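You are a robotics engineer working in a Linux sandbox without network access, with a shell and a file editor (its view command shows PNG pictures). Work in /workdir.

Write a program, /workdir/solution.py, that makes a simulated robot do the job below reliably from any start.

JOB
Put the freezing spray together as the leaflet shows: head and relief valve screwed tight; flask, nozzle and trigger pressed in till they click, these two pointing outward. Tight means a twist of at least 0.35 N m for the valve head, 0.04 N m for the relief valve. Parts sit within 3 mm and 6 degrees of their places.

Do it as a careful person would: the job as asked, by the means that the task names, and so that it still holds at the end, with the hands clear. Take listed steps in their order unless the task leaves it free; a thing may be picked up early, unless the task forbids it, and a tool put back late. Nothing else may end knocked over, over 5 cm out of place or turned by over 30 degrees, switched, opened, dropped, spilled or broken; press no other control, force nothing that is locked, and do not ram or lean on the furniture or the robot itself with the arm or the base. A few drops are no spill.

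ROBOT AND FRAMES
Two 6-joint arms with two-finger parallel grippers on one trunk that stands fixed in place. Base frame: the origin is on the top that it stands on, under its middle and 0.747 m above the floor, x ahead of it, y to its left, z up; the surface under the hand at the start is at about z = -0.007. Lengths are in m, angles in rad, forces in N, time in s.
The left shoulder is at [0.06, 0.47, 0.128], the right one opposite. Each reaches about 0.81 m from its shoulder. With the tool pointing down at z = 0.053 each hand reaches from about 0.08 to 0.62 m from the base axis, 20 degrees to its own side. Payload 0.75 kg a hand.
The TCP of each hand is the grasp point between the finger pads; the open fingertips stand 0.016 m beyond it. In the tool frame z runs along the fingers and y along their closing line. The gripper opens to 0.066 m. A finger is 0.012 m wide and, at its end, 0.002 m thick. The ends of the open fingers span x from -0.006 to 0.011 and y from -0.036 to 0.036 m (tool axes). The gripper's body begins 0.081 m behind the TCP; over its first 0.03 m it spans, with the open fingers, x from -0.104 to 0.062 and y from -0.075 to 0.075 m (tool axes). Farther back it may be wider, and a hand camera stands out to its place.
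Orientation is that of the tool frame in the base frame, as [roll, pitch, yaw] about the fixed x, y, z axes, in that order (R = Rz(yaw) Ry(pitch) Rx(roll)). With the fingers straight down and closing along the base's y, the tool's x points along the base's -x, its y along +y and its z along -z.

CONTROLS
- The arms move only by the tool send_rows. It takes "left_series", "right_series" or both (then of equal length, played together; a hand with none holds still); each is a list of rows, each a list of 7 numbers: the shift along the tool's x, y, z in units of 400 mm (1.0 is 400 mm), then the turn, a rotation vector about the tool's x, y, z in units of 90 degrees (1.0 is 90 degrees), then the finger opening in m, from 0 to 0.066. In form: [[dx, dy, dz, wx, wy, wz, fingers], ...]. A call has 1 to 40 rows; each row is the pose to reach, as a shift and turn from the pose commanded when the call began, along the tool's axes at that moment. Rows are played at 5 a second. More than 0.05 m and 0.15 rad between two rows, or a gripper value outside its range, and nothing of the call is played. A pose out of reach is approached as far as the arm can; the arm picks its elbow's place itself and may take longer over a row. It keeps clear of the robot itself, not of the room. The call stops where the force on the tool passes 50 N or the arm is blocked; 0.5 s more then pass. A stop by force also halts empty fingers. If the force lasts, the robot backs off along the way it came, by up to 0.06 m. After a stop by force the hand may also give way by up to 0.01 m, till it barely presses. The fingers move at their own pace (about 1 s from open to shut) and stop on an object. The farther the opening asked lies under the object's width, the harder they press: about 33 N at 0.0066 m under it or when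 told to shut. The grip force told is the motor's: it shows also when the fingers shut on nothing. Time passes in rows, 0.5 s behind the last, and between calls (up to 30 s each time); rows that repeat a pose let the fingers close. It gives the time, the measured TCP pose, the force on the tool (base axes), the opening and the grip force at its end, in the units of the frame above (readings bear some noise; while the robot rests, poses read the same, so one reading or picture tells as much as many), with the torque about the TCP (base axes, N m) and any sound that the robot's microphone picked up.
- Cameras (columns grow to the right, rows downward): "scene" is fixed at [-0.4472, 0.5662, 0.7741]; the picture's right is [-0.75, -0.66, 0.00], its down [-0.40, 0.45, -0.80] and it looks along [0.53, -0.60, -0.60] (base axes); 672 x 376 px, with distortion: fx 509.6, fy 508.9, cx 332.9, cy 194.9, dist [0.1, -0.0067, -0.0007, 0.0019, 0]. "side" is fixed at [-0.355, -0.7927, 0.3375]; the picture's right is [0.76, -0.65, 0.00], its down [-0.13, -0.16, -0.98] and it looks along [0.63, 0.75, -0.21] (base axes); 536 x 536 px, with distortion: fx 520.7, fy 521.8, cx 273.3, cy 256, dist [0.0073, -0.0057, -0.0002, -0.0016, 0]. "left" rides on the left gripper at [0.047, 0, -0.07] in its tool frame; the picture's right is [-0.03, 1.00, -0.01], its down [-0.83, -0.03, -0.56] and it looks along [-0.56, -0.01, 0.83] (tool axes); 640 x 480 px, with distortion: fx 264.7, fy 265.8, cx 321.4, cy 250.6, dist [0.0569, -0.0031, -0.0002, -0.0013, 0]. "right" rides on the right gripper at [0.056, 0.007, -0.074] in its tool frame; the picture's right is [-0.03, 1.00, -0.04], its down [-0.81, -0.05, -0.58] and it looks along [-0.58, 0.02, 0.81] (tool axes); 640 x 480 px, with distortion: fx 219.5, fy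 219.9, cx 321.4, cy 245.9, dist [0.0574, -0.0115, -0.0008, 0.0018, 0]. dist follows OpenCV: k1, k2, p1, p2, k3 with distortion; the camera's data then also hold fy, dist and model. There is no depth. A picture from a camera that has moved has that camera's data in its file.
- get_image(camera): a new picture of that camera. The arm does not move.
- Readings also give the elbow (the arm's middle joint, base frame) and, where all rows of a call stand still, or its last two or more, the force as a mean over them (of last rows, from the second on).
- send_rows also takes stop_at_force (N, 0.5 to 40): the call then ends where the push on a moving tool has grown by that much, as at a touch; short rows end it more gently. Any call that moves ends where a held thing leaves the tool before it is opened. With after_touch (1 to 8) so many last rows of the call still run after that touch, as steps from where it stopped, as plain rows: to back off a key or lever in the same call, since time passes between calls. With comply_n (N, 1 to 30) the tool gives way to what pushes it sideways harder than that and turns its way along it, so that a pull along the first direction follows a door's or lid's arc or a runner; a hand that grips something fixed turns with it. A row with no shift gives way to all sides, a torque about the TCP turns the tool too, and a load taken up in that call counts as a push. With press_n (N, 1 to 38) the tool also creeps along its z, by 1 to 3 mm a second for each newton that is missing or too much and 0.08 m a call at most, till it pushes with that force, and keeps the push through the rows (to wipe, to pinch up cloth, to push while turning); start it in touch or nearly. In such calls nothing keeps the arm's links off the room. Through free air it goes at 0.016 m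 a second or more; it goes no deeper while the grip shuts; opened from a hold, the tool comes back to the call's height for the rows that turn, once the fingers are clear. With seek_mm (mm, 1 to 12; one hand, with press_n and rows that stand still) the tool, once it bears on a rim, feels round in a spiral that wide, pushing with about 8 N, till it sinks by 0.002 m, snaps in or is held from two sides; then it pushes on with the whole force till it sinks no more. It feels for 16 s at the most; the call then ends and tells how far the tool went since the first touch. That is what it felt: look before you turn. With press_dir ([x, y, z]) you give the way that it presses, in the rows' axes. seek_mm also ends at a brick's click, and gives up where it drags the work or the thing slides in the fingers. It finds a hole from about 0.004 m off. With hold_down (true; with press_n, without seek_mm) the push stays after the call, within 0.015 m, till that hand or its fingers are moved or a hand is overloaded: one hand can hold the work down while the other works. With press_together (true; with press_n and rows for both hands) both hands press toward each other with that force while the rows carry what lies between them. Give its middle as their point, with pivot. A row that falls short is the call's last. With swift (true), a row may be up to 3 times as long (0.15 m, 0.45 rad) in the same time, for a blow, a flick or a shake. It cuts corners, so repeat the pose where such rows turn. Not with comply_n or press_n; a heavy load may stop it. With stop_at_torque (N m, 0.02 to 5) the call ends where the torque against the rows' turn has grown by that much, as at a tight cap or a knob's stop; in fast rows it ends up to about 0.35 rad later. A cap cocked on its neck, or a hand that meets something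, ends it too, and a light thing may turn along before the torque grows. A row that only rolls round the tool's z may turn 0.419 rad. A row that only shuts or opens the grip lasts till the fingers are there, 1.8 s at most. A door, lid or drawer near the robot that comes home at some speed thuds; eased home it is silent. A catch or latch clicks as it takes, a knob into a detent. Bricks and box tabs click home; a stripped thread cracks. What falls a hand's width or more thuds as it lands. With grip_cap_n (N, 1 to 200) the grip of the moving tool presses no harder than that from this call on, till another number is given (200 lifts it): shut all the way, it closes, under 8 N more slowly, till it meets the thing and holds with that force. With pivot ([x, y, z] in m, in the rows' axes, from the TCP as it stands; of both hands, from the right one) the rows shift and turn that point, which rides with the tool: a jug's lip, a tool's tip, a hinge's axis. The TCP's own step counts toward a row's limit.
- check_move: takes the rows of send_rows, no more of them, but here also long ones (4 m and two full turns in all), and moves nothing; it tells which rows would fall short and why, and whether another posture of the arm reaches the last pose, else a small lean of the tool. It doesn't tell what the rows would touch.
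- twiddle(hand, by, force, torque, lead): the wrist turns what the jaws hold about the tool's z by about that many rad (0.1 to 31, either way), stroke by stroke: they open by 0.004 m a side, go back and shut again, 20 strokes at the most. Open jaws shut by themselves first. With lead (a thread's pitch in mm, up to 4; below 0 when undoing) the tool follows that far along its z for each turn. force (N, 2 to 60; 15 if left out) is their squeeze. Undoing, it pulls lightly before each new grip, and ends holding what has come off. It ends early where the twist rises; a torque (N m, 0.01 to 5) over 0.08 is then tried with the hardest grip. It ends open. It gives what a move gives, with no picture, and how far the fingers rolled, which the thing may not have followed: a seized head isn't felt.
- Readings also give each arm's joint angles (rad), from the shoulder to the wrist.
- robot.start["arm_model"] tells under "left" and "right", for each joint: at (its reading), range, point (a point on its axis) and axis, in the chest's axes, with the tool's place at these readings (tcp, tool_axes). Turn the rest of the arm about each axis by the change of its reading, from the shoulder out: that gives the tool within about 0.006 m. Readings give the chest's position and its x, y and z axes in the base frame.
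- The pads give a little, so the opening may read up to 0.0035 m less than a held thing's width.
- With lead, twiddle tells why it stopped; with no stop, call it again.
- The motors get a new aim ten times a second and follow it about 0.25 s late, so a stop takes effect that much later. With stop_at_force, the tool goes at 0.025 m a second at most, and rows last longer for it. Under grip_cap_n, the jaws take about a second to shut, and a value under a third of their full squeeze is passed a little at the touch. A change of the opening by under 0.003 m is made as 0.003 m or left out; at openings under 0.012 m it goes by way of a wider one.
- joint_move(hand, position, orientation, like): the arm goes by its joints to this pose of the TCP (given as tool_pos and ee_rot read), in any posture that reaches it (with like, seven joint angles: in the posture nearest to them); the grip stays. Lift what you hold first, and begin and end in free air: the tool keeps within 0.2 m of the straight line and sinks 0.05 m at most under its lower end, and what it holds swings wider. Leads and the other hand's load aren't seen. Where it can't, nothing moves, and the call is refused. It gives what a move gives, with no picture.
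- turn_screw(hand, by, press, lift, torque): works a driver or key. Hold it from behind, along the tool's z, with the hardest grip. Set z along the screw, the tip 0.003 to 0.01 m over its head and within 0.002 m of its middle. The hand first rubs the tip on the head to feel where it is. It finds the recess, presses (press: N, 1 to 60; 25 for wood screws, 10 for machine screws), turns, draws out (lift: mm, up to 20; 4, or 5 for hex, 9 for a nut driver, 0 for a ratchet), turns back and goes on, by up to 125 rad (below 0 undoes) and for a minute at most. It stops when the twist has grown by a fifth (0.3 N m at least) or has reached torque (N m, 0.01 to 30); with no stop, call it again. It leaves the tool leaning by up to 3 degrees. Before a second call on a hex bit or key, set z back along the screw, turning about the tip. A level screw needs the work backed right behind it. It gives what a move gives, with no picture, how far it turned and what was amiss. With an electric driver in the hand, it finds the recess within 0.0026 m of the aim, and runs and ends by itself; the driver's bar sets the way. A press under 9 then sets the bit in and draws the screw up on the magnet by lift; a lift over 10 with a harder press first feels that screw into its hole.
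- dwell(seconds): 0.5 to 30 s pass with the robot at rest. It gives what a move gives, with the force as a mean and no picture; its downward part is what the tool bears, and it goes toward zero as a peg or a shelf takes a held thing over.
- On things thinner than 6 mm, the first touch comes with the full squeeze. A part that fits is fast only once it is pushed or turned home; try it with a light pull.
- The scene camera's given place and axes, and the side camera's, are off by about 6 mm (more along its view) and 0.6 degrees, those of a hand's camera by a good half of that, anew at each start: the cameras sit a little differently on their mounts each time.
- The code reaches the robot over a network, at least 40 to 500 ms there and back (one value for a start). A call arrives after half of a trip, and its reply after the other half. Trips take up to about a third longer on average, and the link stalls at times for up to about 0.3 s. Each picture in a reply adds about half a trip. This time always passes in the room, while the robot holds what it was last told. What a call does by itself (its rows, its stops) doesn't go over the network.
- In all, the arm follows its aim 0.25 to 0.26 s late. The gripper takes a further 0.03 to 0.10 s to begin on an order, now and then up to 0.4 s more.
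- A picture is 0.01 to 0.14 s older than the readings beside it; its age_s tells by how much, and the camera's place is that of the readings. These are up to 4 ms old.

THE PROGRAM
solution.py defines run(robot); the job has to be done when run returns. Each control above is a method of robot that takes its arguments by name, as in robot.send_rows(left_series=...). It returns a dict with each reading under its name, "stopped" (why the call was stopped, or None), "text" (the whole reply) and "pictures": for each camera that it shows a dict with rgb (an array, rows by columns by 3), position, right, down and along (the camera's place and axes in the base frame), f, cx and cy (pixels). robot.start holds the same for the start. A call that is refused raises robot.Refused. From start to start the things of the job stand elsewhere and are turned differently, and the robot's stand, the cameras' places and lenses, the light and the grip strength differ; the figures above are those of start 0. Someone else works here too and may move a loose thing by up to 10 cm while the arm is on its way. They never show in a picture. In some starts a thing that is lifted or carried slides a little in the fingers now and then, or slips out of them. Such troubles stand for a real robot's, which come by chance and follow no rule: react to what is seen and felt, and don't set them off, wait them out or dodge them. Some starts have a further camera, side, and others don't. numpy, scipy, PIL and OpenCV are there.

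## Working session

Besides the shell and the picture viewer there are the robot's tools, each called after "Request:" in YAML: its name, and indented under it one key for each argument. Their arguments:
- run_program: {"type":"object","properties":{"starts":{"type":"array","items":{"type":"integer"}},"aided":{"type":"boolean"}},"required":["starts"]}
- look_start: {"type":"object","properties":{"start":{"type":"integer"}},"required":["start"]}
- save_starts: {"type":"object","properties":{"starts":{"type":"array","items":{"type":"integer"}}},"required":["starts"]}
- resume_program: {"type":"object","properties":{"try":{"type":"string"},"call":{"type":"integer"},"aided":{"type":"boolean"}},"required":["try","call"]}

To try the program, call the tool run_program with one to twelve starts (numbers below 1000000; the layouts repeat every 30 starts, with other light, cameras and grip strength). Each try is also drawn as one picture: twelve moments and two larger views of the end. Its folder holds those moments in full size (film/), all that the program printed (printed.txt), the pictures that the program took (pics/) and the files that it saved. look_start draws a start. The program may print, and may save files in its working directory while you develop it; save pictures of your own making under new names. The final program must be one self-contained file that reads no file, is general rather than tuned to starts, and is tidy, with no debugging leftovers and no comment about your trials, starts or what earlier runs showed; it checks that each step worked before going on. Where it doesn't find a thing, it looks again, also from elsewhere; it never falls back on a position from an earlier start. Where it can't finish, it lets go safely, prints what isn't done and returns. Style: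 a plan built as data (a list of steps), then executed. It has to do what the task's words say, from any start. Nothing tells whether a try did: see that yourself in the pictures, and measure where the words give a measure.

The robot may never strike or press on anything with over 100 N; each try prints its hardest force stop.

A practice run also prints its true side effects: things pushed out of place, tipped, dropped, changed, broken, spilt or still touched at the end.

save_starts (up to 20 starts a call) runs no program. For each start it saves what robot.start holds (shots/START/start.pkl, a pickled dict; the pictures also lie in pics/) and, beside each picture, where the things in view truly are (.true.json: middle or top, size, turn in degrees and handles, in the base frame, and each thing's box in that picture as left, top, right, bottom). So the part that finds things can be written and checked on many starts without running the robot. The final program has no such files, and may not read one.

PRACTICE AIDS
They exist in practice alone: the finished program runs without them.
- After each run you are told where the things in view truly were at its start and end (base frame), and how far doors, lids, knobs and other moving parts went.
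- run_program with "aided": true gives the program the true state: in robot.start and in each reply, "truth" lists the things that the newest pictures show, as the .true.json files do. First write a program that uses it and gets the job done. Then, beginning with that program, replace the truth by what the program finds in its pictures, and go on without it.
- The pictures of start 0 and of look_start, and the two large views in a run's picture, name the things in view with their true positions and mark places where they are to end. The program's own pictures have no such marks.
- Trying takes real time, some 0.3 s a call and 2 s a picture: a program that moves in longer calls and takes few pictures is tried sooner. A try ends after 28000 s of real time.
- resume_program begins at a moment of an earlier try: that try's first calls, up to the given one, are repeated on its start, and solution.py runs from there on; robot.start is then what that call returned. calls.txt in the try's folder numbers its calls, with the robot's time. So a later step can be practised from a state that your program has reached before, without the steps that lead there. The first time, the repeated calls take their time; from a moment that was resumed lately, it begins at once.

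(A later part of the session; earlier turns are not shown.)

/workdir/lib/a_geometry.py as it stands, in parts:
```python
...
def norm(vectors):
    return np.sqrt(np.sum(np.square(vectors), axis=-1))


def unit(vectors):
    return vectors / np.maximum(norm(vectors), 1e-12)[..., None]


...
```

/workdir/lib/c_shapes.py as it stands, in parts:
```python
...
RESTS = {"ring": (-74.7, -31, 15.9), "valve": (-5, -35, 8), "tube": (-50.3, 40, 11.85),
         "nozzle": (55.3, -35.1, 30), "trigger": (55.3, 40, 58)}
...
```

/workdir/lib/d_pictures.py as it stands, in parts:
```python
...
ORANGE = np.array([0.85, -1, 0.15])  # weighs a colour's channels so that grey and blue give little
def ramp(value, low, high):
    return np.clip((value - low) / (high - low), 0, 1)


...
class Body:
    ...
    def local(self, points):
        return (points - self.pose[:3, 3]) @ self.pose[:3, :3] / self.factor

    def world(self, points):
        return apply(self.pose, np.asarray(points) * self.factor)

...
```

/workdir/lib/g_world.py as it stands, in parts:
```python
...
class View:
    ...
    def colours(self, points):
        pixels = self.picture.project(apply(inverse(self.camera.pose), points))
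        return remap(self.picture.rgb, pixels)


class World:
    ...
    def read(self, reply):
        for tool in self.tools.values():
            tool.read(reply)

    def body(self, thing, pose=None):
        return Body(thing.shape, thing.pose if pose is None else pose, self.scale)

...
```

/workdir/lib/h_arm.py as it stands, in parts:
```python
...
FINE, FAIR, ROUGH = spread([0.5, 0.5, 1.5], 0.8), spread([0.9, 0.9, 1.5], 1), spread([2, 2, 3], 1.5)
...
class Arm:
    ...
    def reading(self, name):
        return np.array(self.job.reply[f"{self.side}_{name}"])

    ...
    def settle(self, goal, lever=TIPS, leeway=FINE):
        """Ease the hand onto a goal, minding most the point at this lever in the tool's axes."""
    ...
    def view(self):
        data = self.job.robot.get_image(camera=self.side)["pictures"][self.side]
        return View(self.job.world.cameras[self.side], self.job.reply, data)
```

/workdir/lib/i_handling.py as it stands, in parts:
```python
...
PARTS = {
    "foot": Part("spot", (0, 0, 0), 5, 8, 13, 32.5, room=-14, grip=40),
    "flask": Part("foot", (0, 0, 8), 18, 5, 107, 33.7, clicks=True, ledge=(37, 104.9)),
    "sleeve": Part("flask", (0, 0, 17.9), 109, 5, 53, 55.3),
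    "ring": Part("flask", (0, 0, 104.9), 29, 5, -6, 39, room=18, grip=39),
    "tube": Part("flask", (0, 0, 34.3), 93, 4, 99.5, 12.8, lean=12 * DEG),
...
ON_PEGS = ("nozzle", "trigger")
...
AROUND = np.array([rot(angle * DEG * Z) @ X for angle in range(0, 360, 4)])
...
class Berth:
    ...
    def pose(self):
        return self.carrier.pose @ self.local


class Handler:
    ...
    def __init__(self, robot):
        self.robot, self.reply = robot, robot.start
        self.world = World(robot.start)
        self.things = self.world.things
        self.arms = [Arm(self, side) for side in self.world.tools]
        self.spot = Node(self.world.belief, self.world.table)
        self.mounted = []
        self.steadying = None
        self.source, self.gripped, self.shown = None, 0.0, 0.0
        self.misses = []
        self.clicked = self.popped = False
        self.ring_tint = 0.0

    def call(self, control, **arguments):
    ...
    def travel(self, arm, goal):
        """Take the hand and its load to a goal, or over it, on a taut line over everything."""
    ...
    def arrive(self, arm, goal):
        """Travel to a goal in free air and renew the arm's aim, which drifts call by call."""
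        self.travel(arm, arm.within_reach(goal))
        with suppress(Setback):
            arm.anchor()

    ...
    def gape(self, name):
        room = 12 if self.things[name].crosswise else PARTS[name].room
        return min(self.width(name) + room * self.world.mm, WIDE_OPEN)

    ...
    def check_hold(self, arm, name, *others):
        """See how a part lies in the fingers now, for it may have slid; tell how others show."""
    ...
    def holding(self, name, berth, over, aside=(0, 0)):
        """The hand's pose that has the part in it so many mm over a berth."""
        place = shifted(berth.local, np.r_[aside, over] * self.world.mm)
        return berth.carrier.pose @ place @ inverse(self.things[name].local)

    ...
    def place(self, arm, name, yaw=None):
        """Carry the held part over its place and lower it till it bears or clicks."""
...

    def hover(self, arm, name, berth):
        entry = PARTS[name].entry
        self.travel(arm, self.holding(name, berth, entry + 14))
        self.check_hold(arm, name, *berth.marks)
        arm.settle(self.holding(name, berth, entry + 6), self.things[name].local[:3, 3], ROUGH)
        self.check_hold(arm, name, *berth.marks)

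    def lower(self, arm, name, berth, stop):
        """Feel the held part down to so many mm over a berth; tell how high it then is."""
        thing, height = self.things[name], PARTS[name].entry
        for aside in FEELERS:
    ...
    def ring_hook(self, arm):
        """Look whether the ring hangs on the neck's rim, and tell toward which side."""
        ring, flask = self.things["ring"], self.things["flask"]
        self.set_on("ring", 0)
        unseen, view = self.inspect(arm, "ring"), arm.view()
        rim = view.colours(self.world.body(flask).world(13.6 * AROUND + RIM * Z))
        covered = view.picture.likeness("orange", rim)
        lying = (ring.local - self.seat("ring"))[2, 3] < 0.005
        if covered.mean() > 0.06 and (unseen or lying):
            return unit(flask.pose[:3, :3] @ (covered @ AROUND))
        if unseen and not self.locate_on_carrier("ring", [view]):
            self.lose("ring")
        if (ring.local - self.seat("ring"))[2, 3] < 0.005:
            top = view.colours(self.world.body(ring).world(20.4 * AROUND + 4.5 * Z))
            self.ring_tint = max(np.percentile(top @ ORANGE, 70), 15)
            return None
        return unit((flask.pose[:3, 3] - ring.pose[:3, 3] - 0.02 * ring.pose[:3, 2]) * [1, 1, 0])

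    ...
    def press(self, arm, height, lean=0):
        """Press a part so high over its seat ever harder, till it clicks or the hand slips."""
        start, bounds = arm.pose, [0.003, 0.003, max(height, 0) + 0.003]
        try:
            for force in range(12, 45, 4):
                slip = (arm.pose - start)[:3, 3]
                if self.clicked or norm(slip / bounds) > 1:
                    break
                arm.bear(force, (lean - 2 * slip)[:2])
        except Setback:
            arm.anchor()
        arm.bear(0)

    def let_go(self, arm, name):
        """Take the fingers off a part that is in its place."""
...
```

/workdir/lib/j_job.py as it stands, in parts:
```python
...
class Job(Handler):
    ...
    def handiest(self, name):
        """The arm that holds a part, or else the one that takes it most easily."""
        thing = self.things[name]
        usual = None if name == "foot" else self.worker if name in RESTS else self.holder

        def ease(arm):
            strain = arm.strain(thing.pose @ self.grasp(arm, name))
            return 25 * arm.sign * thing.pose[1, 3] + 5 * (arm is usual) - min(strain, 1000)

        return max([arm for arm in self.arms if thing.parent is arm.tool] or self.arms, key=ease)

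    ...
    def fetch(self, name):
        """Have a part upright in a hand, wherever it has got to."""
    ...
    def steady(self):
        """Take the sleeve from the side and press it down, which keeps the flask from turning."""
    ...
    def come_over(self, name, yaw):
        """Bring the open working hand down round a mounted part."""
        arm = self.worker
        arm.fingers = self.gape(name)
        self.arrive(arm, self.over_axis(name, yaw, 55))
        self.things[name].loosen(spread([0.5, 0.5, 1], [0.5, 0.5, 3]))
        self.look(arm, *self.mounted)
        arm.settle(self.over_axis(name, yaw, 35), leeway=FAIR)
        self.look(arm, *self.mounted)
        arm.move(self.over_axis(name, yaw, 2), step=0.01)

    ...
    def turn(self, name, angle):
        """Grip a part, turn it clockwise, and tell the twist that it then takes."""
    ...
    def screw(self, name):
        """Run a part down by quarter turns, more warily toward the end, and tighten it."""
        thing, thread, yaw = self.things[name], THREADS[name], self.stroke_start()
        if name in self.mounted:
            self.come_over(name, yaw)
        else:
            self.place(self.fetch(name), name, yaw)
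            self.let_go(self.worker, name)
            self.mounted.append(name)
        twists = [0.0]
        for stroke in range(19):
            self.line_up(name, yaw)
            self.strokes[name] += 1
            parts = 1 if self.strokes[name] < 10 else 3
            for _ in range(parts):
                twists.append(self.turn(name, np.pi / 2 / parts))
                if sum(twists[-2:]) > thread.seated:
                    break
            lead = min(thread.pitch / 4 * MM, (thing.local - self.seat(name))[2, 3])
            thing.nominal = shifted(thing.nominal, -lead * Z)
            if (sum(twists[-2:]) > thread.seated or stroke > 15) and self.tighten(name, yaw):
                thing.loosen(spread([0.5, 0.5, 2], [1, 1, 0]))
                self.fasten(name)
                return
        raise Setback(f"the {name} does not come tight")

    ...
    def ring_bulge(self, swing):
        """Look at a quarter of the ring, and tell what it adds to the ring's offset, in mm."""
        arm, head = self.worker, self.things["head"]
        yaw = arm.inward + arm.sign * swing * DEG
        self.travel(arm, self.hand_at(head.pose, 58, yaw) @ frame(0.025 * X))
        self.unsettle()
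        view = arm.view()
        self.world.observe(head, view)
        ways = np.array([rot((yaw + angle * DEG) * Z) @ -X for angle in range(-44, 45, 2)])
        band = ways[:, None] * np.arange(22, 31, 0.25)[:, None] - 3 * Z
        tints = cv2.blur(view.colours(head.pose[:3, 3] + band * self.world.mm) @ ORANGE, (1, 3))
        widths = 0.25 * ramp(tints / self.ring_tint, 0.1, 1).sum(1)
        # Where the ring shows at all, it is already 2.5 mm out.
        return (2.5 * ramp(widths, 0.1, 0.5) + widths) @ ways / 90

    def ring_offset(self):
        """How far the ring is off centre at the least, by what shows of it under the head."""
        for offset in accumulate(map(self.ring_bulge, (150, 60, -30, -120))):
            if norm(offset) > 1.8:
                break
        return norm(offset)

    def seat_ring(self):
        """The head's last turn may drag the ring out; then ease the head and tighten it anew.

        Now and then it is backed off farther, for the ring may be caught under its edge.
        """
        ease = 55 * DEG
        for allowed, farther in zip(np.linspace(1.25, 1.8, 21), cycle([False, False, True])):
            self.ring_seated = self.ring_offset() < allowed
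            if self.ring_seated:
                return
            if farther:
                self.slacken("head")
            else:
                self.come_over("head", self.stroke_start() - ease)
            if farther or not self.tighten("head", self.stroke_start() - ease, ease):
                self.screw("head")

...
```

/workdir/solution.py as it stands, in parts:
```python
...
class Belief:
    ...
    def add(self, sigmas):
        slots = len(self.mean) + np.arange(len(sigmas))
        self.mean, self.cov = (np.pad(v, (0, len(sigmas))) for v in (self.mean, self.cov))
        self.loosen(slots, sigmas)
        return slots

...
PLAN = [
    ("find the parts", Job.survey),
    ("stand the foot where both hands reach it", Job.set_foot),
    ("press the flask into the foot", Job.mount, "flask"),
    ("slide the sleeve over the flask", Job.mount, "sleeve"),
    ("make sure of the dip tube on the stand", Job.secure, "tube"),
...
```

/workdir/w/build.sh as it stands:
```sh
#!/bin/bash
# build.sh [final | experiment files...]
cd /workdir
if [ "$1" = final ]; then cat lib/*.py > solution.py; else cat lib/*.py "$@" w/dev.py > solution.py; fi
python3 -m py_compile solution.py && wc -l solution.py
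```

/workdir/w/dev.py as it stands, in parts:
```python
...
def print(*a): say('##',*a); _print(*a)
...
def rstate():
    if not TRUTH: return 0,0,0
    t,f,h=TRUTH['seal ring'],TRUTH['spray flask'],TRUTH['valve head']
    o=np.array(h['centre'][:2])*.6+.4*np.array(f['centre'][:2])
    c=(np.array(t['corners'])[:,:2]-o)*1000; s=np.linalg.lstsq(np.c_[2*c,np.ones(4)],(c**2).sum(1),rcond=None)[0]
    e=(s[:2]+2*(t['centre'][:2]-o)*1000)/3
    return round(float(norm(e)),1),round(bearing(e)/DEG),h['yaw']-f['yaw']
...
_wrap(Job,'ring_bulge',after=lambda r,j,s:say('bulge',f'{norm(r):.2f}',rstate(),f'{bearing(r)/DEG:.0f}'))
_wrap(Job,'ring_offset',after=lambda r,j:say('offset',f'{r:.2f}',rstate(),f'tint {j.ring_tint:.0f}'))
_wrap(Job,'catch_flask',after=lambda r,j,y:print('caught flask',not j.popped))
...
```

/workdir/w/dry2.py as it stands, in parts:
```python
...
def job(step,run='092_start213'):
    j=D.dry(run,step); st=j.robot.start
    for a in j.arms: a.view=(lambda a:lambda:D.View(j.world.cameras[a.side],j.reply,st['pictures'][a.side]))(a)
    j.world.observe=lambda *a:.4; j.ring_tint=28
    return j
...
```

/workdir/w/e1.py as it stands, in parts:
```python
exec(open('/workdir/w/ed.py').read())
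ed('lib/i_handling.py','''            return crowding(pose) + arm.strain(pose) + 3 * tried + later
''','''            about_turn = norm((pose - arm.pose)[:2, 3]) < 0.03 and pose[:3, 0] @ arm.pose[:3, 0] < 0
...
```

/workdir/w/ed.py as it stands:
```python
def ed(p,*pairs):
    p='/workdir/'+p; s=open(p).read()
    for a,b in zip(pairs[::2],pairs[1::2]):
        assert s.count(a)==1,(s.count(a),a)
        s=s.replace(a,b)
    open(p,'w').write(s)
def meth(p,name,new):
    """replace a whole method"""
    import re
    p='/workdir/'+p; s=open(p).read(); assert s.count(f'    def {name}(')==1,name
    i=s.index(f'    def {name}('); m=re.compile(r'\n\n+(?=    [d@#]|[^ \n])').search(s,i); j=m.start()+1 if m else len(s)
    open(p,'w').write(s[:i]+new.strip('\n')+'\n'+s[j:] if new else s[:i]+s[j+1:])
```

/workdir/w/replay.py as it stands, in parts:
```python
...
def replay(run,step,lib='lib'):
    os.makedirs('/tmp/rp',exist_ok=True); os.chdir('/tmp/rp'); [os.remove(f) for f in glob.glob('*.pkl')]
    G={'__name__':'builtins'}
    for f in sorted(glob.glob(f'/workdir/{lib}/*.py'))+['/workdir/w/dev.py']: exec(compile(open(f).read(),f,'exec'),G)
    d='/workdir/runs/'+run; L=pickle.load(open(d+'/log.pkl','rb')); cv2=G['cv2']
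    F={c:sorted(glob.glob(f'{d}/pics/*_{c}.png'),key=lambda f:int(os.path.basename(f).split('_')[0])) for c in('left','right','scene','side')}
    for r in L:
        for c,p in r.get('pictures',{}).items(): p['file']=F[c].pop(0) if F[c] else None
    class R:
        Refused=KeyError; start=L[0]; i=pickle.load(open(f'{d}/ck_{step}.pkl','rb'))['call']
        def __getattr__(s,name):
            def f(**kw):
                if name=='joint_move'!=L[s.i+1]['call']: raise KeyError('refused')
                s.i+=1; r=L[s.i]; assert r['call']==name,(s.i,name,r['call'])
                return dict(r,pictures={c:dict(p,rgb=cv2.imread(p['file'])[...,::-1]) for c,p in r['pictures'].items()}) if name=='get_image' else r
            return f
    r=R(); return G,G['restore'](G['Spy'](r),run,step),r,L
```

```bash
cd /workdir && sed -n 984,1002p runs/096_start324/log.txt | cut -c1-200; cat > w/sy.py <<'E'
import re,glob,numpy as np
for p in sorted(glob.glob('/workdir/runs/09[46]_*/log.txt')):
    pos=[];out={'head':[],'valve':[]};prev=None;start=None;lasty={}
    L=open(p).read().split('\n')
    for l in L:
        m=re.match(r'  \d+ t\S+ .*?\} \[\s*(\S+)\s+(\S+)\s+(\S+)\s*\] F',l)
        if m: pos.append(np.array([float(x) for x in m.groups()])); continue
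        m=re.match(r'turn (head|valve) (\d+): (\S+) .*?\]y(-?\d+)t',l)
        if m:
            if prev!=len(pos)-1: start=pos[-2]
            prev=len(pos); y=int(m[4]); d=(lasty.get(m[1],y)-y)%360; lasty[m[1]]=y
            if m[2]=='30': out[m[1]].append(f"{np.linalg.norm((pos[-1]-start)[:2]):.1f}{'' if 22<d<40 else '*'}")
    print(p[-14:-8],'H',' '.join(out['head'][:22]),'\n   V',' '.join(out['valve']))
E
python w/sy.py
```

```text
  623 t950.8  {right: 5, grip_cap_n: 24} [126.7 -18.3 159.2] F [-2.1, -14.8, -0.5] T [0.37, -0.09, 0.03] op14.8 g19.3
turn valve 30: 3 hold 9 valve[0.  0.  1.2]y55t0 <foot [0.121, -0.012, 0.001] y-82.0 t0 z[-0.011, 0.013]>
  624 t952.0  {right: 3, grip_cap_n: 24} [126.6 -18.3 159.1] F [-0.8, -5.2, 0.3] T [0.07, 0.17, -0.05] op14.8 g20.1
turn valve 30: -5 hold 7 valve[0.  0.  1.2]y25t0 <foot [0.121, -0.012, 0.001] y-82.0 t0 z[-0.011, 0.013]>
  625 t953.3  {right: 3, grip_cap_n: 24} [126.3 -18.3 159. ] F [-1.4, -7.5, 0.5] T [0.4, -0.03, 0.03] op14.8 g19.7
turn valve 30: 3 hold 7 valve[0.  0.  1.2]y-5t0 <foot [0.121, -0.012, 0.001] y-82.0 t0 z[-0.011, 0.013]>
  626 t956.8  {right: 8, grip_cap_n: 200} [126.3 -18.5 159. ] F [-1.8, -14.7, -4.4] T [0.26, -0.04, -0.05] op30.8 g0.1
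    fit 627r foot sup0.79 seen0.33 len252 m0.3 [-0.5 -0.2  0.2  0.  -0.   0. ]
    fit 627r sleeve sup0.78 seen0.38 len209 m0.6 [-0.   0.2  0.  -0.1  0.   0. ]
    fit 627r head sup0.84 seen0.72 len408 m0.8 [ 0.1 -0.3 -0.1  0.1  0.1  0.5]
    fit 627r valve sup0.93 seen1.00 len104 m0.4 [ 0.  -0.1  0.   0.1 -0.   0. ]
  628 t959.9  {right: 5, grip_cap_n: 24} [126.1 -18.4 158.5] F [-2.1, -9.2, -0.8] T [0.02, 0.06, 0.13] op14.6 g19.5
turn valve 30: 13 hold 12 valve[0.  0.  1.2]y-33t0 <foot [0.121, -0.012, 0.001] y-83.0 t0 z[-0.011, 0.013]>
  629 t961.6  {right: 3, grip_cap_n: 24} [123.7 -16.7 158.9] F [-3.1, -10.0, 0.2] T [0.51, -0.11, 0.05] op14.6 g18.6
turn valve 30: 5 hold 10 valve[ 0.7 -0.7  1.2]y-33t1 <foot [0.122, -0.012, 0.002] y-85.0 t1 z[-0.011, 0.015]>
  630 t963.4  {right: 3, grip_cap_n: 24} [123.  -14.3 160. ] F [-1.9, 4.9, 0.9] T [0.05, 0.24, 0.13] op12.6 g16.2
turn valve 30: 13 hold 6 valve[ 0.7 -0.7  1.2]y-33t1 <foot [0.122, -0.012, 0.003] y-86.0 t1 z[-0.01, 0.017]>
  631 t966.8  {right: 8, grip_cap_n: 200} [126.  -16.8 158.8] F [1.0, 4.5, 3.5] T [-0.08, -0.04, -0.07] op30.5 g0.0
    fit 632r foot sup0.76 seen0.33 len250 m0.5 [ 0.3 -0.6  0.3 -0.1  0.  -0. ]
art212 H 0.9* 0.9* 0.9 0.6 0.9 0.6* 0.4 1.1 1.2* 0.7* 0.9* 0.7* 0.9* 0.6* 0.3* 1.8* 
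   V 
art239 H 0.4 0.5 0.3 0.1 0.5 0.5 0.3* 0.4* 0.6* 0.6* 0.6* 0.4* 0.6* 0.9* 1.1* 0.6* 0.7* 1.2* 2.3* 1.5* 0.3* 1.4* 
   V 
art250 H 0.9 1.0 1.1 0.6 0.9 0.7 0.2 0.2 0.2 0.4 0.5 0.7 1.1 
   V 
art252 H  
   V 
art253 H 0.1 0.2 0.6 0.4 0.3 1.3 1.1* 1.0* 3.2* 
   V 
art254 H 0.2 0.4 0.4 0.2 0.3 0.3 0.2 0.4 0.4 0.2 0.2 0.9 0.1 0.4 0.6 0.4 0.1* 0.2* 
   V 
art255 H 1.5 1.7 1.8 0.1 0.3 0.5 0.3 0.3 0.3 1.2 2.4 
   V 
art258 H 0.5 0.6 1.6 1.2* 1.4* 1.4* 0.5* 1.8* 
   V 
art261 H 0.2 0.3 0.4 0.0 0.5 1.3 0.2 0.1 0.1 0.1 0.6 0.9 1.3 2.3* 
   V 
art263 H 0.9 1.0 1.1 0.1 0.3 0.6 0.1 0.3 0.9* 2.5* 2.0* 
   V 
art302 H 0.4 0.5 0.6 0.7 0.9 0.9 0.9* 1.8* 
   V 0.4 0.4 0.3 0.6 0.5 0.2 0.9 1.0 0.8 0.4 0.4 0.5 0.4 0.5 0.5 0.8 0.8 0.7 0.4 2.6*
art307 H 1.2 1.1 0.6 0.4 0.5 0.6 1.1 1.2 1.1 0.7 0.8 1.0* 0.9* 0.9* 
   V 0.3 0.4 0.5 0.5 0.4 1.0* 1.7*
art311 H 0.4 0.4 0.5 0.5 0.3 0.3 0.4 0.7 0.8 0.4* 0.4 0.3 1.0 0.5* 0.4* 0.2 0.5 0.8 1.3 1.6 0.4* 0.4 
   V 0.4 0.1 0.5 2.7* 4.8* 0.2* 0.4*
art319 H 0.2 0.2 0.6 0.6 0.3* 0.4 0.5 0.1 0.4 0.5 1.0* 0.6* 0.9* 1.0 1.0 0.4 0.4 0.9 
   V 0.3 0.4 0.4 0.5 0.8 0.9 1.3 1.4 1.2*
art323 H 0.5 0.6 0.4 1.1 1.2 1.2 0.5 0.5 0.2* 1.9* 0.7* 0.9 1.0 0.4 0.7 0.7* 0.9* 
   V 0.2 0.3 0.3 0.1 0.0 0.1 0.5 0.6 0.6 0.9 1.2*
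art324 H 0.4 0.3 0.1 0.3 0.3 0.3 0.3 0.5 0.9 0.6 0.8 1.0 1.3* 1.3* 0.7* 0.9 1.0 0.5 0.5 0.1 
   V 0.2 0.1 0.1 0.4 0.5 0.8 0.2 3.2* 5.3* 1.4* 2.8* 3.6* 1.6* 3.7* 1.7* 0.8* 0.8*
art325 H 0.6 1.2 1.2* 0.1* 0.5* 0.4* 0.7* 
   V 0.2 0.1 0.2 0.4 0.4 0.4 0.1 0.1 0.1 0.3 0.4 0.6*
art326 H 0.3 0.3 0.4 0.4 0.5 0.6* 0.3* 0.3 0.3 0.2 0.4 0.7* 0.5* 0.4* 0.5 0.6 0.1 0.4 1.4* 
   V 0.8 0.8 0.8 0.2 0.2 0.1 0.5 0.4 0.4 0.4 0.4 0.3 0.6 0.8 0.8 0.3 3.4* 0.5* 2.8* 4.4* 0.9* 1.5* 3.1* 0.1* 0.9* 3.9*
art327 H 0.1 0.1 0.2 0.3 0.1 0.2 0.4 0.5 0.4 0.7 0.6 0.3 0.4 0.2* 0.7* 0.4* 0.3* 0.3* 0.7* 0.4* 1.2* 0.5* 
   V 0.3 0.6 0.8 0.9 0.8 0.9 0.8 0.7 0.4* 1.7*
art328 H 0.4 0.3 0.3 0.4 0.5 0.6 0.8 0.7 0.7 0.8 0.8 0.7 1.2 0.9 0.9 0.4 0.4* 0.4* 0.4* 0.9* 1.0* 0.3* 
   V 0.4 0.8 0.8 0.9 0.9 1.1 0.5 0.3 0.2 1.2 1.3 1.3 0.3 0.3 0.7
```

```bash
cd /workdir && cat > /tmp/e97.py <<'E'
exec(open('/workdir/w/ed.py').read())
meth('lib/i_handling.py','hover','''
    def hover(self, arm, name, berth):
        """Bring the held part over a berth; on the way to a peg it keeps off the relief valve."""
        entry, aside = PARTS[name].entry, 3 * unit(berth.local[:2, 3]) * (name in ON_PEGS)
        self.travel(arm, self.holding(name, berth, entry + 14, aside))
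        self.check_hold(arm, name, *berth.marks)
        arm.settle(self.holding(name, berth, entry + 6, aside), self.things[name].local[:3, 3],
                   ROUGH)
        self.check_hold(arm, name, *berth.marks)
''')
ed('lib/i_handling.py',
'''            for force in range(12, 45, 4):
                slip = (arm.pose - start)[:3, 3]
                if self.clicked or norm(slip / bounds) > 1:
''','''            for force in range(12, 61, 4):
                slip = (arm.pose - start)[:3, 3]
                if self.clicked or norm(slip / bounds) > 1 or arm.reading("ft_force")[2] > 42:
''',
'''        self.ring_tint = 0.0
''','',
'''            top = view.colours(self.world.body(ring).world(20.4 * AROUND + 4.5 * Z))
            self.ring_tint = max(np.percentile(top @ ORANGE, 70), 15)
''','')
ed('lib/j_job.py',
'''        usual = None if name == "foot" else self.worker if name in RESTS else self.holder
''','''        usual = None if name == "foot" else self.worker if name in RESTS else self.holder
        habit = 50 if thing.parent is self.things["head"] else 5
''',
'''thing.pose[1, 3] + 5 * (arm is usual)''','''thing.pose[1, 3] + habit * (arm is usual)''',
'''        arm = self.worker
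        arm.fingers = self.gape(name)
        self.arrive(''','''        arm = self.worker
        if not self.steadying:
            self.steady()
        arm.fingers = self.gape(name)
        self.arrive(''',
'''        if name in self.mounted:
            self.come_over(name, yaw)
        else:
            self.place(self.fetch(name), name, yaw)
            self.let_go(self.worker, name)
            self.mounted.append(name)
        twists = [0.0]
''','''        arm = None if name in self.mounted else self.fetch(name)
        if arm:
            self.place(arm, name, yaw if arm is self.worker else None)
            self.let_go(arm, name)
            self.mounted.append(name)
        if arm is not self.worker:
            self.come_over(name, yaw)
        twists = [0.0]
''',
'''            parts = 1 if self.strokes[name] < 10 else 3
            for _ in range(parts):
                twists.append(self.turn(name, np.pi / 2 / parts))
                if sum(twists[-2:]) > thread.seated:
                    break
''','''            parts, start = 1 if self.strokes[name] < 10 else 3, self.worker.reading("tool_pos")
            for _ in range(parts):
                twists.append(self.turn(name, np.pi / 2 / parts))
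                pushed_off = norm((self.worker.reading("tool_pos") - start)[:2]) > 0.0025
                seated = sum(twists[-2:]) > thread.seated or parts > 1 and pushed_off
                if seated:
                    break
''',
'''            if (sum(twists[-2:]) > thread.seated or stroke > 15) and''','''            if (seated or stroke > 15) and''',
'''        tints = cv2.blur(view.colours(head.pose[:3, 3] + band * self.world.mm) @ ORANGE, (1, 3))
        widths = 0.25 * ramp(tints / self.ring_tint, 0.1, 1).sum(1)
''','''        wall = 25 * ways[:, None] + np.arange(6, 26, 2)[:, None] * Z
        band, wall = (view.colours(head.pose[:3, 3] + on * self.world.mm) for on in (band, wall))
        grey = np.median(wall, (0, 1))  # the head's wall tells the light there
        tints = cv2.blur((band - grey) @ ORANGE, (1, 3))
        widths = 0.25 * ramp(tints - 2.5, 0, 0.65 * grey.mean()).sum(1)
''',
'''            if norm(offset) > 1.8:''','''            if norm(offset) > 2.2:''',
'''np.linspace(1.25, 1.8, 21)''','''np.linspace(1.62, 2.2, 21)''')
ed('w/dev.py',""",rstate(),f'tint {j.ring_tint:.0f}'))""",""",rstate()))""")
ed('w/dry2.py',"; j.ring_tint=28","")
E
python /tmp/e97.py; grep -n "^RESTS" -A3 lib/*.py; grep -n "wall" w/*.py | grep -v "^w/r[op]" | cut -c1-330; grep -n '"valve": ' -A4 lib/c_shapes.py; grep -n '"trigger": ' -A6 lib/c_shapes.py;  grep -n '"nozzle": ' -A6 lib/c_shapes.py; grep -n PEG_OFFSET lib/c_shapes.py
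```

```text
lib/c_shapes.py:7:RESTS = {"ring": (-74.7, -31, 15.9), "valve": (-5, -35, 8), "tube": (-50.3, 40, 11.85),
lib/c_shapes.py-8-         "nozzle": (55.3, -35.1, 30), "trigger": (55.3, 40, 58)}
lib/c_shapes.py-9-
lib/c_shapes.py-10-
w/rn.py:17:        col=lambda b:remap(pic.rgb,pic.project(apply(inverse(C),H[:3,3]+b*k*MM))); top=np.median(col(9*AROUND+36.5*Z)); wall=col(25*ways[:,None]+np.arange(6,26,2)[:,None]*Z)
w/rn.py:19:        out.append(dict(run=p[-12:-9]+'/'+v['run'],rnd=v['rnd'],ways=ways,top=top,wall=wall,rgb=rgb,tint=int(m[1]),e=(v['off']*np.exp(1j*v['dir']*DEG)+complex(*e))/2,bulge=v['bulge'],n=f['n']))
7:RESTS = {"ring": (-74.7, -31, 15.9), "valve": (-5, -35, 8), "tube": (-50.3, 40, 11.85),
8-         "nozzle": (55.3, -35.1, 30), "trigger": (55.3, 40, 58)}
9-
10-
11-def peg(colour, x):
--
37:    "valve": Shape(
38-        Lathe("rough", [(0, 0), (6.45, 0), (6.45, 12.8), (8.8, 12.8), (8.8, 26.9), (0, 26.9)]),
39-        rod("green", 7.4, 27.2, 30.8)),
40-    "nozzle": Shape(
41-        rod("brass", 6.8, 0, 20.8), rod("brass", 2.7, 19.8, 30.4),
--
61:              "valve": ((0, 0, 22), Z, 17), "nozzle": ((39, 0, 32.4), X, 5.4),
62-              "trigger": ((27.6, 0, -11), rot(-13 * DEG * Y) @ Z, 6.8)}
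63-
64-TRUNK_SHAPE = Shape(rod("rough", 52, 0, 45), rod("rough", 45, 0, 64), rod("rough", 34, 0, 105),
65-                    *(rod("rough", 17, 90 + 40 * i, 130 + 40 * i, (-4 - 16 * i, 0, 0))
8:         "nozzle": (55.3, -35.1, 30), "trigger": (55.3, 40, 58)}
9-
10-
11-def peg(colour, x):
12-    return Lathe(colour, [(0, 36.5), (6.35, 36.5), (6.35, 39.2), (3.35, 39.2), (3.35, 47.3),
13-                          (1.9, 48.75), (0, 48.75)], (x, 0, 0))
14-
--
44:    "trigger": Shape(
45-        rod("red", 6.9, 0, 22),
46-        prism("red", [(2, 13.7), (20.2, 13.7), (20.9, 21.2), (2, 21.2)], 11.3),
47-        prism("red", [(17.2, 13.7), (20.9, 21.2), (25.9, 15.5), (38.5, -50), (33.7, -50)], 11.3)),
48-    "stand": Shape(
49-        box("white", (-110, 110), (-65, 65), (0, 8)),
50-        rod("white", 15.9, 7, 104.3, (-50.3, 40, 0)),
--
62:              "trigger": ((27.6, 0, -11), rot(-13 * DEG * Y) @ Z, 6.8)}
63-
64-TRUNK_SHAPE = Shape(rod("rough", 52, 0, 45), rod("rough", 45, 0, 64), rod("rough", 34, 0, 105),
65-                    *(rod("rough", 17, 90 + 40 * i, 130 + 40 * i, (-4 - 16 * i, 0, 0))
66-                      for i in range(6)))
67-SHOULDER_SHAPE = Shape(rod("rough", 70, -128, 0))
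68-
8:         "nozzle": (55.3, -35.1, 30), "trigger": (55.3, 40, 58)}
9-
10-
11-def peg(colour, x):
12-    return Lathe(colour, [(0, 36.5), (6.35, 36.5), (6.35, 39.2), (3.35, 39.2), (3.35, 47.3),
13-                          (1.9, 48.75), (0, 48.75)], (x, 0, 0))
14-
--
40:    "nozzle": Shape(
41-        rod("brass", 6.8, 0, 20.8), rod("brass", 2.7, 19.8, 30.4),
42-        Lathe("brass", [(0, 2), (2.7, 2), (2.7, 48.1), (4.7, 48.1), (4.7, 56.8), (1.5, 64.3),
43-                        (0, 64.3)], (0, 0, 32.4), X)),
44-    "trigger": Shape(
45-        rod("red", 6.9, 0, 22),
46-        prism("red", [(2, 13.7), (20.2, 13.7), (20.9, 21.2), (2, 21.2)], 11.3),
--
61:              "valve": ((0, 0, 22), Z, 17), "nozzle": ((39, 0, 32.4), X, 5.4),
62-              "trigger": ((27.6, 0, -11), rot(-13 * DEG * Y) @ Z, 6.8)}
63-
64-TRUNK_SHAPE = Shape(rod("rough", 52, 0, 45), rod("rough", 45, 0, 64), rod("rough", 34, 0, 105),
65-                    *(rod("rough", 17, 90 + 40 * i, 130 + 40 * i, (-4 - 16 * i, 0, 0))
66-                      for i in range(6)))
67-SHOULDER_SHAPE = Shape(rod("rough", 70, -128, 0))
6:PEG_OFFSET, PIN, RIM = 16.9, 9.5, 127
35:        peg("brass", PEG_OFFSET), peg("red", -PEG_OFFSET),
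```

```bash
cd /workdir && export OMP_NUM_THREADS=1 OPENBLAS_NUM_THREADS=1; (timeout 300 python w/dry2.py > /tmp/d2.txt 2>&1 &) ; timeout 300 python w/dry.py 2>&1 | tail -30; cat /tmp/d2.txt; awk 'length>100' lib/*.py; n=$(grep -n "== 16 mount" runs/096_start323/log.txt | head -1 | cut -d: -f1); tail -n +$n runs/096_start323/log.txt | grep -v "^    fit" | sed -n 36,85p | cut -c1-170
```

```text
tube swing -164  [ 67.9   5.1 134.4 -48.7 -42.6  28.6] ok 99
tube swing 6  [ 67.9   5.1 134.4 -48.7 -42.6  28.6] ok 113
tube swing 38  [ 67.9   5.1 134.4 -48.7 -42.6  28.6] ok 114
trigger swing -12  [  75.6    2.4  140.1  -36.4  -41.9 -146.2] ok 104
trigger swing -54  [ 61.2   7.9 130.5 -57.9 -45.4  20.7] ok 106
trigger swing 24  [ 74.6  12.1 143.1 -27.7 -67.9  22.8] ok 107
nozzle swing -79  [ 69.8   3.7 142.6 -34.9 -61.6 -73.4] ok 92
nozzle swing -10  [ 58.6  10.3 132.2 -48.  -62.9 -65. ] ok 91
nozzle swing -50  [ 69.8   3.7 142.6 -34.9 -61.6 -73.4] ok 94
valve swing -99  [  67.6    0.9  133.5  -53.3  -39.6 -145.5] ok 106
valve swing 54  [ 67.8   0.3 132.9 -54.3 -38.6  35.9] ok 95
valve swing -56  [ 67.8   0.3 132.9 -54.3 -38.6  35.9] ok 107
ring ok 29 None
unhook ok 82 None
slack ok 24 None
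seat ok 30 None
caught flask False
pop ok 51 None
flask Setback 29 ['<lambda>:16', 'mount:119'] the flask has not gone home
pick ok 19 <Arm object at 0x7f0d311382d0>
trig Setback 103 ['<lambda>:17', 'mount:119'] the trigger has not gone home
finish Setback 18 ['finish:415'] not seen in place: ring
True True
False True
False True
  939 t1312.4  {right: 3} [117.7  19.4 179.2] F [-1.0, 1.1, 15.9] T [0.21, -0.09, 0.03] op4.4 g30.3
  940 t1313.6  {right: 3} [117.6  19.5 176.9] F [-1.0, -14.2, 11.5] T [0.4, -0.04, 0.01] op4.4 g30.7
  941 t1314.9  {right: 3} [117.5  19.5 176.8] F [-1.2, -12.1, 16.6] T [0.37, -0.04, 0.01] op4.4 g31.2
  942 t1316.1  {right: 3} [117.3  19.7 176.2] F [-0.5, -8.6, 20.6] T [0.21, 0.0, 0.01] op4.4 g31.0
  943 t1317.4  {right: 3} [117.4  19.7 176.1] F [1.0, 8.2, -3.2] T [-0.02, 0.06, 0.0] op4.4 g30.6
  944 t1318.8  {right: 4} [117.5  19.7 176.1] F [1.0, -0.3, -1.9] T [-0.27, 0.14, 0.01] op20.2 g0.0
  945 t1320.3  {right: 4} [117.2  14.4 197.7] F [-0.6, -3.3, -9.7] T [0.39, -0.06, 0.02] op20.2 g0.0
  946 t1322.2  {right: 6} [116.5  15.8 197.9] F [2.0, 20.1, 7.5] T [-0.45, 0.14, 0.08] op20.2 g0.0
yaw 1.1 nozzle[ 0.1 -0.2  4.4]y1t1
  948 t1325.0  {right: 4} [116.2  17.  198.4] F [0.1, 2.9, -2.6] T [0.32, -0.12, 0.03] op6.6 g0.1
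  949 t1326.0  {right: 2} [116.3  18.9 197.5] F [-0.9, -1.9, 4.1] T [-0.42, 0.1, -0.03] op6.6 g0.1
  950 t1327.1  {right: 2} [116.8  18.7 194.2] F [-2.8, -20.5, -7.5] T [0.47, 0.01, -0.03] op6.6 g0.1
  951 t1328.1  {right: 2} [116.8  19.2 193.3] F [0.2, 6.7, 7.8] T [-0.37, 0.17, 0.02] op6.6 g0.1
  952 t1329.2  {right: 2} [115.7  17.7 188. ] F [1.3, 6.4, 8.3] T [-0.38, 0.05, 0.01] op6.6 g0.0
  953 t1330.2  {right: 2} [118.2  19.1 185.6] F [2.5, 18.0, 4.4] T [-0.23, 0.15, 0.04] op6.6 g0.3
  954 t1331.3  {right: 2} [116.8  19.1 182.8] F [3.7, 27.5, 8.3] T [-0.46, -0.05, -0.05] op6.6 g0.1
  955 t1332.4  {right: 2} [116.8  19.9 180.5] F [2.4, 25.9, 8.5] T [-0.45, 0.14, -0.07] op6.6 g0.3
  956 t1333.4  {right: 2} [116.3  19.5 177.1] F [2.2, 29.3, 8.4] T [-0.44, -0.05, -0.08] op6.6 g0.1
  957 t1334.5  {right: 2} [116.2  19.5 175.3] F [1.5, 28.0, 9.2] T [-0.44, -0.04, -0.06] op6.6 g0.4
  958 t1335.5  {right: 2} [116.2  19.7 175.3] F [2.1, 22.3, 15.0] T [-0.51, 0.0, -0.03] op6.6 g0.5
  959 t1336.6  {right: 2} [116.1  19.8 175.3] F [2.4, 21.9, 15.7] T [-0.47, 0.16, 0.02] op6.8 g1.1
  960 t1337.6  {right: 2} [116.2  19.8 175.4] F [-0.6, -2.5, 10.9] T [0.12, 0.13, 0.03] op6.8 g1.0
sink left 5.0 False
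yaw 1.0 nozzle[ 0.1 -0.2  4.4]y1t1
  962 t1340.0  {right: 3} [116.2  19.7 175.3] F [1.1, 4.3, 3.6] T [0.28, -0.1, -0.01] op6.6 g0.5
  963 t1341.3  {right: 3} [116.1  19.1 175.2] F [1.8, 23.2, 17.4] T [-0.49, 0.02, -0.01] op6.6 g0.5
  964 t1342.5  {right: 3} [116.1  19.1 175.2] F [1.5, 18.0, 17.6] T [-0.46, 0.1, 0.0] op6.6 g0.1
  965 t1343.8  {right: 3} [116.1  19.2 175.1] F [1.7, 18.0, 21.6] T [-0.47, 0.0, 0.0] op6.6 g0.3
  966 t1345.0  {right: 3} [116.1  19.2 175.2] F [0.2, 4.3, 15.6] T [-0.07, 0.11, 0.02] op6.6 g0.6
  967 t1346.3  {right: 3} [116.1  19.1 175.1] F [1.5, 13.7, 23.7] T [-0.25, 0.01, -0.02] op6.6 g0.1
  968 t1347.5  {right: 3} [116.1  19.1 175.1] F [0.4, 2.1, 19.9] T [0.19, 0.02, 0.03] op6.6 g0.0
  969 t1348.8  {right: 3} [116.1  19.1 174.8] F [1.4, 11.3, 26.6] T [-0.2, 0.04, 0.02] op6.6 g0.3
  970 t1350.0  {right: 3} [116.1  19.1 174.8] F [-1.8, -16.0, 18.7] T [0.4, 0.0, -0.01] op6.6 g0.6
  971 t1351.3  {right: 3} [116.1  19.  174.8] F [0.6, 14.2, 2.3] T [-0.18, -0.1, -0.06] op6.6 g0.4
  972 t1352.7  {right: 4} [116.1  19.5 183.9] F [-1.8, -24.9, -9.4] T [0.4, 0.02, 0.03] op6.6 g0.1
  973 t1354.2  {right: 4} [115.6  16.2 197.3] F [0.0, -3.1, -10.3] T [0.41, -0.1, 0.03] op6.6 g0.1
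  974 t1357.7  {right: 14} [118.8 -66.2 200.5] F [1.1, 22.0, 6.8] T [-0.35, 0.17, -0.06] op6.6 g0.1
  975 t1359.2  {right: 4} [118.8 -65.6 200.5] F [0.8, 11.9, 6.0] T [-0.39, -0.03, -0.03] op66.0 g0.1
yaw 1.2 nozzle[ 0.1 -0.2  2.4]y1t2
seen nozzle[-0.1 -0.4  3.6]t0 / nozzle[ 0.1 -0.2  2.4]y1t2 
true nozzle[ 0.1 -0.2  2.4]y1t2
## Setback (press the nozzle on, pointing outward): the nozzle has not gone home
== None recover call 976 real 4343 k 0.931
  977 t1361.6  {left: 3} [113.3  17.7  62.2] F [-0.1, -0.5, 9.5] T [-0.16, -0.08, -0.04] op47.3 g28.5
  978 t1363.1  {right: 4, grip_cap_n: 200} [118.8 -65.6 200.5] F [1.3, 11.9, 5.5] T [-0.45, -0.01, 0.0] op66.0 g0.0
  979 t1365.0  {right: 6} [119.  -65.4 209.8] F [-1.1, -11.4, -9.6] T [0.42, -0.12, -0.03] op66.0 g0.0
== 16 mount nozzle call 979 real 4361 k 0.931
  980 t1366.7  {left: 4} [113.1  18.4  56.9] F [-0.9, -3.2, 5.6] T [-0.31, -0.04, 0.06] op66.0 g0.0
  981 t1367.9  {left: 3} [112.8  21.4  59.2] F [2.3, -9.4, -13.0] T [0.44, 0.07, 0.04] op66.0 g0.1
  982 t1369.0  {left: 2} [112.8  20.8  60. ] F [2.5, -3.0, -14.5] T [-0.34, -0.06, -0.08] op66.0 g0.0
```

```bash
cd /workdir && w/build.sh final && cp -r lib old/v097 && grep -n "#" solution.py | cut -c1-140; grep -n -i "start [0-9]\|trial\|earlier\|truth\|open(\|pickle\|print(" solution.py; head -20 solution.py; python -m pyflakes solution.py 2>&1 | head; ls STOP 2>&1; free -m; df -h /workdir | tail -1
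```

```text
2402 solution.py
19:# ---------------------------------------------------------------- geometry
108:# ---------------------------------------------------------------- solids (mm)
265:# ---------------------------------------------------------------- the things (mm)
266:# Each has its origin at the foot of its axis. Solids called "rough" only hide and hinder.
320:# The stretch by which a part is taken once it has fallen over: its middle, its line, its width.
347:# ---------------------------------------------------------------- pictures
349:ORANGE = np.array([0.85, -1, 0.15])  # weighs a colour's channels so that grey and blue give little
493:# ---------------------------------------------------------------- what is known, and how well
671:# ---------------------------------------------------------------- finding a shape in a picture
783:# ---------------------------------------------------------------- the scene
1002:        sides += [frame(-0.008 * Z, rot(30 * DEG * Y))] * (thing.name == "nozzle")  # on hub and tip
1056:# ---------------------------------------------------------------- the arms
1151:                self.job.anchor()  # a stop makes both arms forget their aims
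1240:# ---------------------------------------------------------------- handling the parts
1246:    on: str              # what carries it in the end
1247:    seat: tuple          # its place on that
1248:    entry: float         # how far over its place it begins to engage
1249:    bears: float         # if it stops higher over its place than this, it has caught on an edge
1250:    tips: float          # how high on it the fingertips take hold
1251:    width: float         # how far they are open then
1252:    room: float = 16     # how much wider they come to it; less, inside a soft, round part
1253:    grip: float = 0      # the opening that they are told, to take hold
1254:    lean: float = 0      # how far the hand leans, for room or for reach
1255:    thread: float = 0    # how far over its place it rests until it is screwed down
1257:    ledge: tuple = None  # the finger opening and height at which it can be pushed from above
1273:# A push on a peg tends to tip the spray and to turn its head back under the part. So the push
1274:# leans inward and clockwise, and the part is held a little anticlockwise.
1276:# How far beside its rest a part only balances on an edge of the stand, in mm.
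1365:    # Looking
1441:    # Moving
1507:    # Taking
1548:            # The camera keeps to the part's outer side, unless that winds the wrist up.
1618:            arm.grip(35 * self.world.mm)  # flattened sides keep the ring from swivelling
1626:        # The same sight again would add only its errors.
1652:    # Seating
1712:            if thing.crosswise:  # held so, it tips in the fingers rather than stop the hand
1729:        # Should it cling to the fingers, it comes off round the neck.
1737:        yaw = outward - arm.sign * 18 * DEG - bearing(grasp[:3, 2])  # askew, the wrist stays bent
1907:# ---------------------------------------------------------------- the job
1913:    pitch: float    # mm
1914:    seated: float   # N m, the twists of two strokes together once it no longer runs freely
1915:    tight: float    # the twist read once it is tight, with a margin for the wrist's friction
1916:    push: float     # N, with which each hand bears down while it is tightened
1917:    squeeze: float  # N, so that the fingers slip before the thread strips
2006:            self.put_on_rest(self.take(name), name)  # held as it is, it has failed to go on
2237:        grey = np.median(wall, (0, 1))  # the head's wall tells the light there
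2240:        # Where the ring shows at all, it is already 2.5 mm out.
2392:            print(f"Setback ({title}): {trouble}")
2396:            print("Not done: " + "; ".join(title for title, *_ in plan[number:]))
2398:    print("The spray is put together.")
import re
from contextlib import contextmanager, suppress
from dataclasses import dataclass, replace
from functools import cached_property, lru_cache
from itertools import accumulate, cycle, product

import cv2
import numpy as np
from scipy.spatial import ConvexHull
from scipy.spatial.transform import Rotation
from scipy.special import ndtri
from scipy.stats import qmc

MM = 0.001
DEG = np.pi / 180
X, Y, Z = np.eye(3)


# ---------------------------------------------------------------- geometry

python3.13: No module named pyflakes
ls: cannot access 'STOP': No such file or directory
               total        used        free      shared  buff/cache   available
Mem:            3984         420        3359          13         476        3564
Swap:              0           0           0
/dev/vda        252G   11G   71G  13% /
```

```bash
cd /workdir && python - <<'E'
p='lib/a_geometry.py'; s=open(p).read()
s='''"""Put the freezing spray together as its leaflet shows.

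The parts are found and followed by fitting their shapes to the hand cameras' pictures, which also
tells how far the hands truly are from where they read. One hand holds the spray while the other
screws and presses. PLAN, at the end, lists the steps.
"""

'''+s
open(p,'w').write(s)
E
w/build.sh final; cp lib/* old/v097/; python - <<'E'
import ast,re
s=open('/workdir/solution.py').read(); t=ast.parse(s)
names=set()
for n in ast.walk(t):
    if isinstance(n,(ast.FunctionDef,ast.ClassDef)): names.add(n.name)
    if isinstance(n,ast.Name): names.add(n.id)
    if isinstance(n,ast.alias): names.add(n.asname or n.name)
    if isinstance(n,ast.Attribute) and isinstance(n.ctx,ast.Store): names.add(n.attr)
print([n for n in names if len(re.findall(r'\b'+re.escape(n)+r'\b',s))<2])
E
awk 'length>100' solution.py
```

```text
2409 solution.py
['Exception', 'classmethod', 'run', 'getattr']
```

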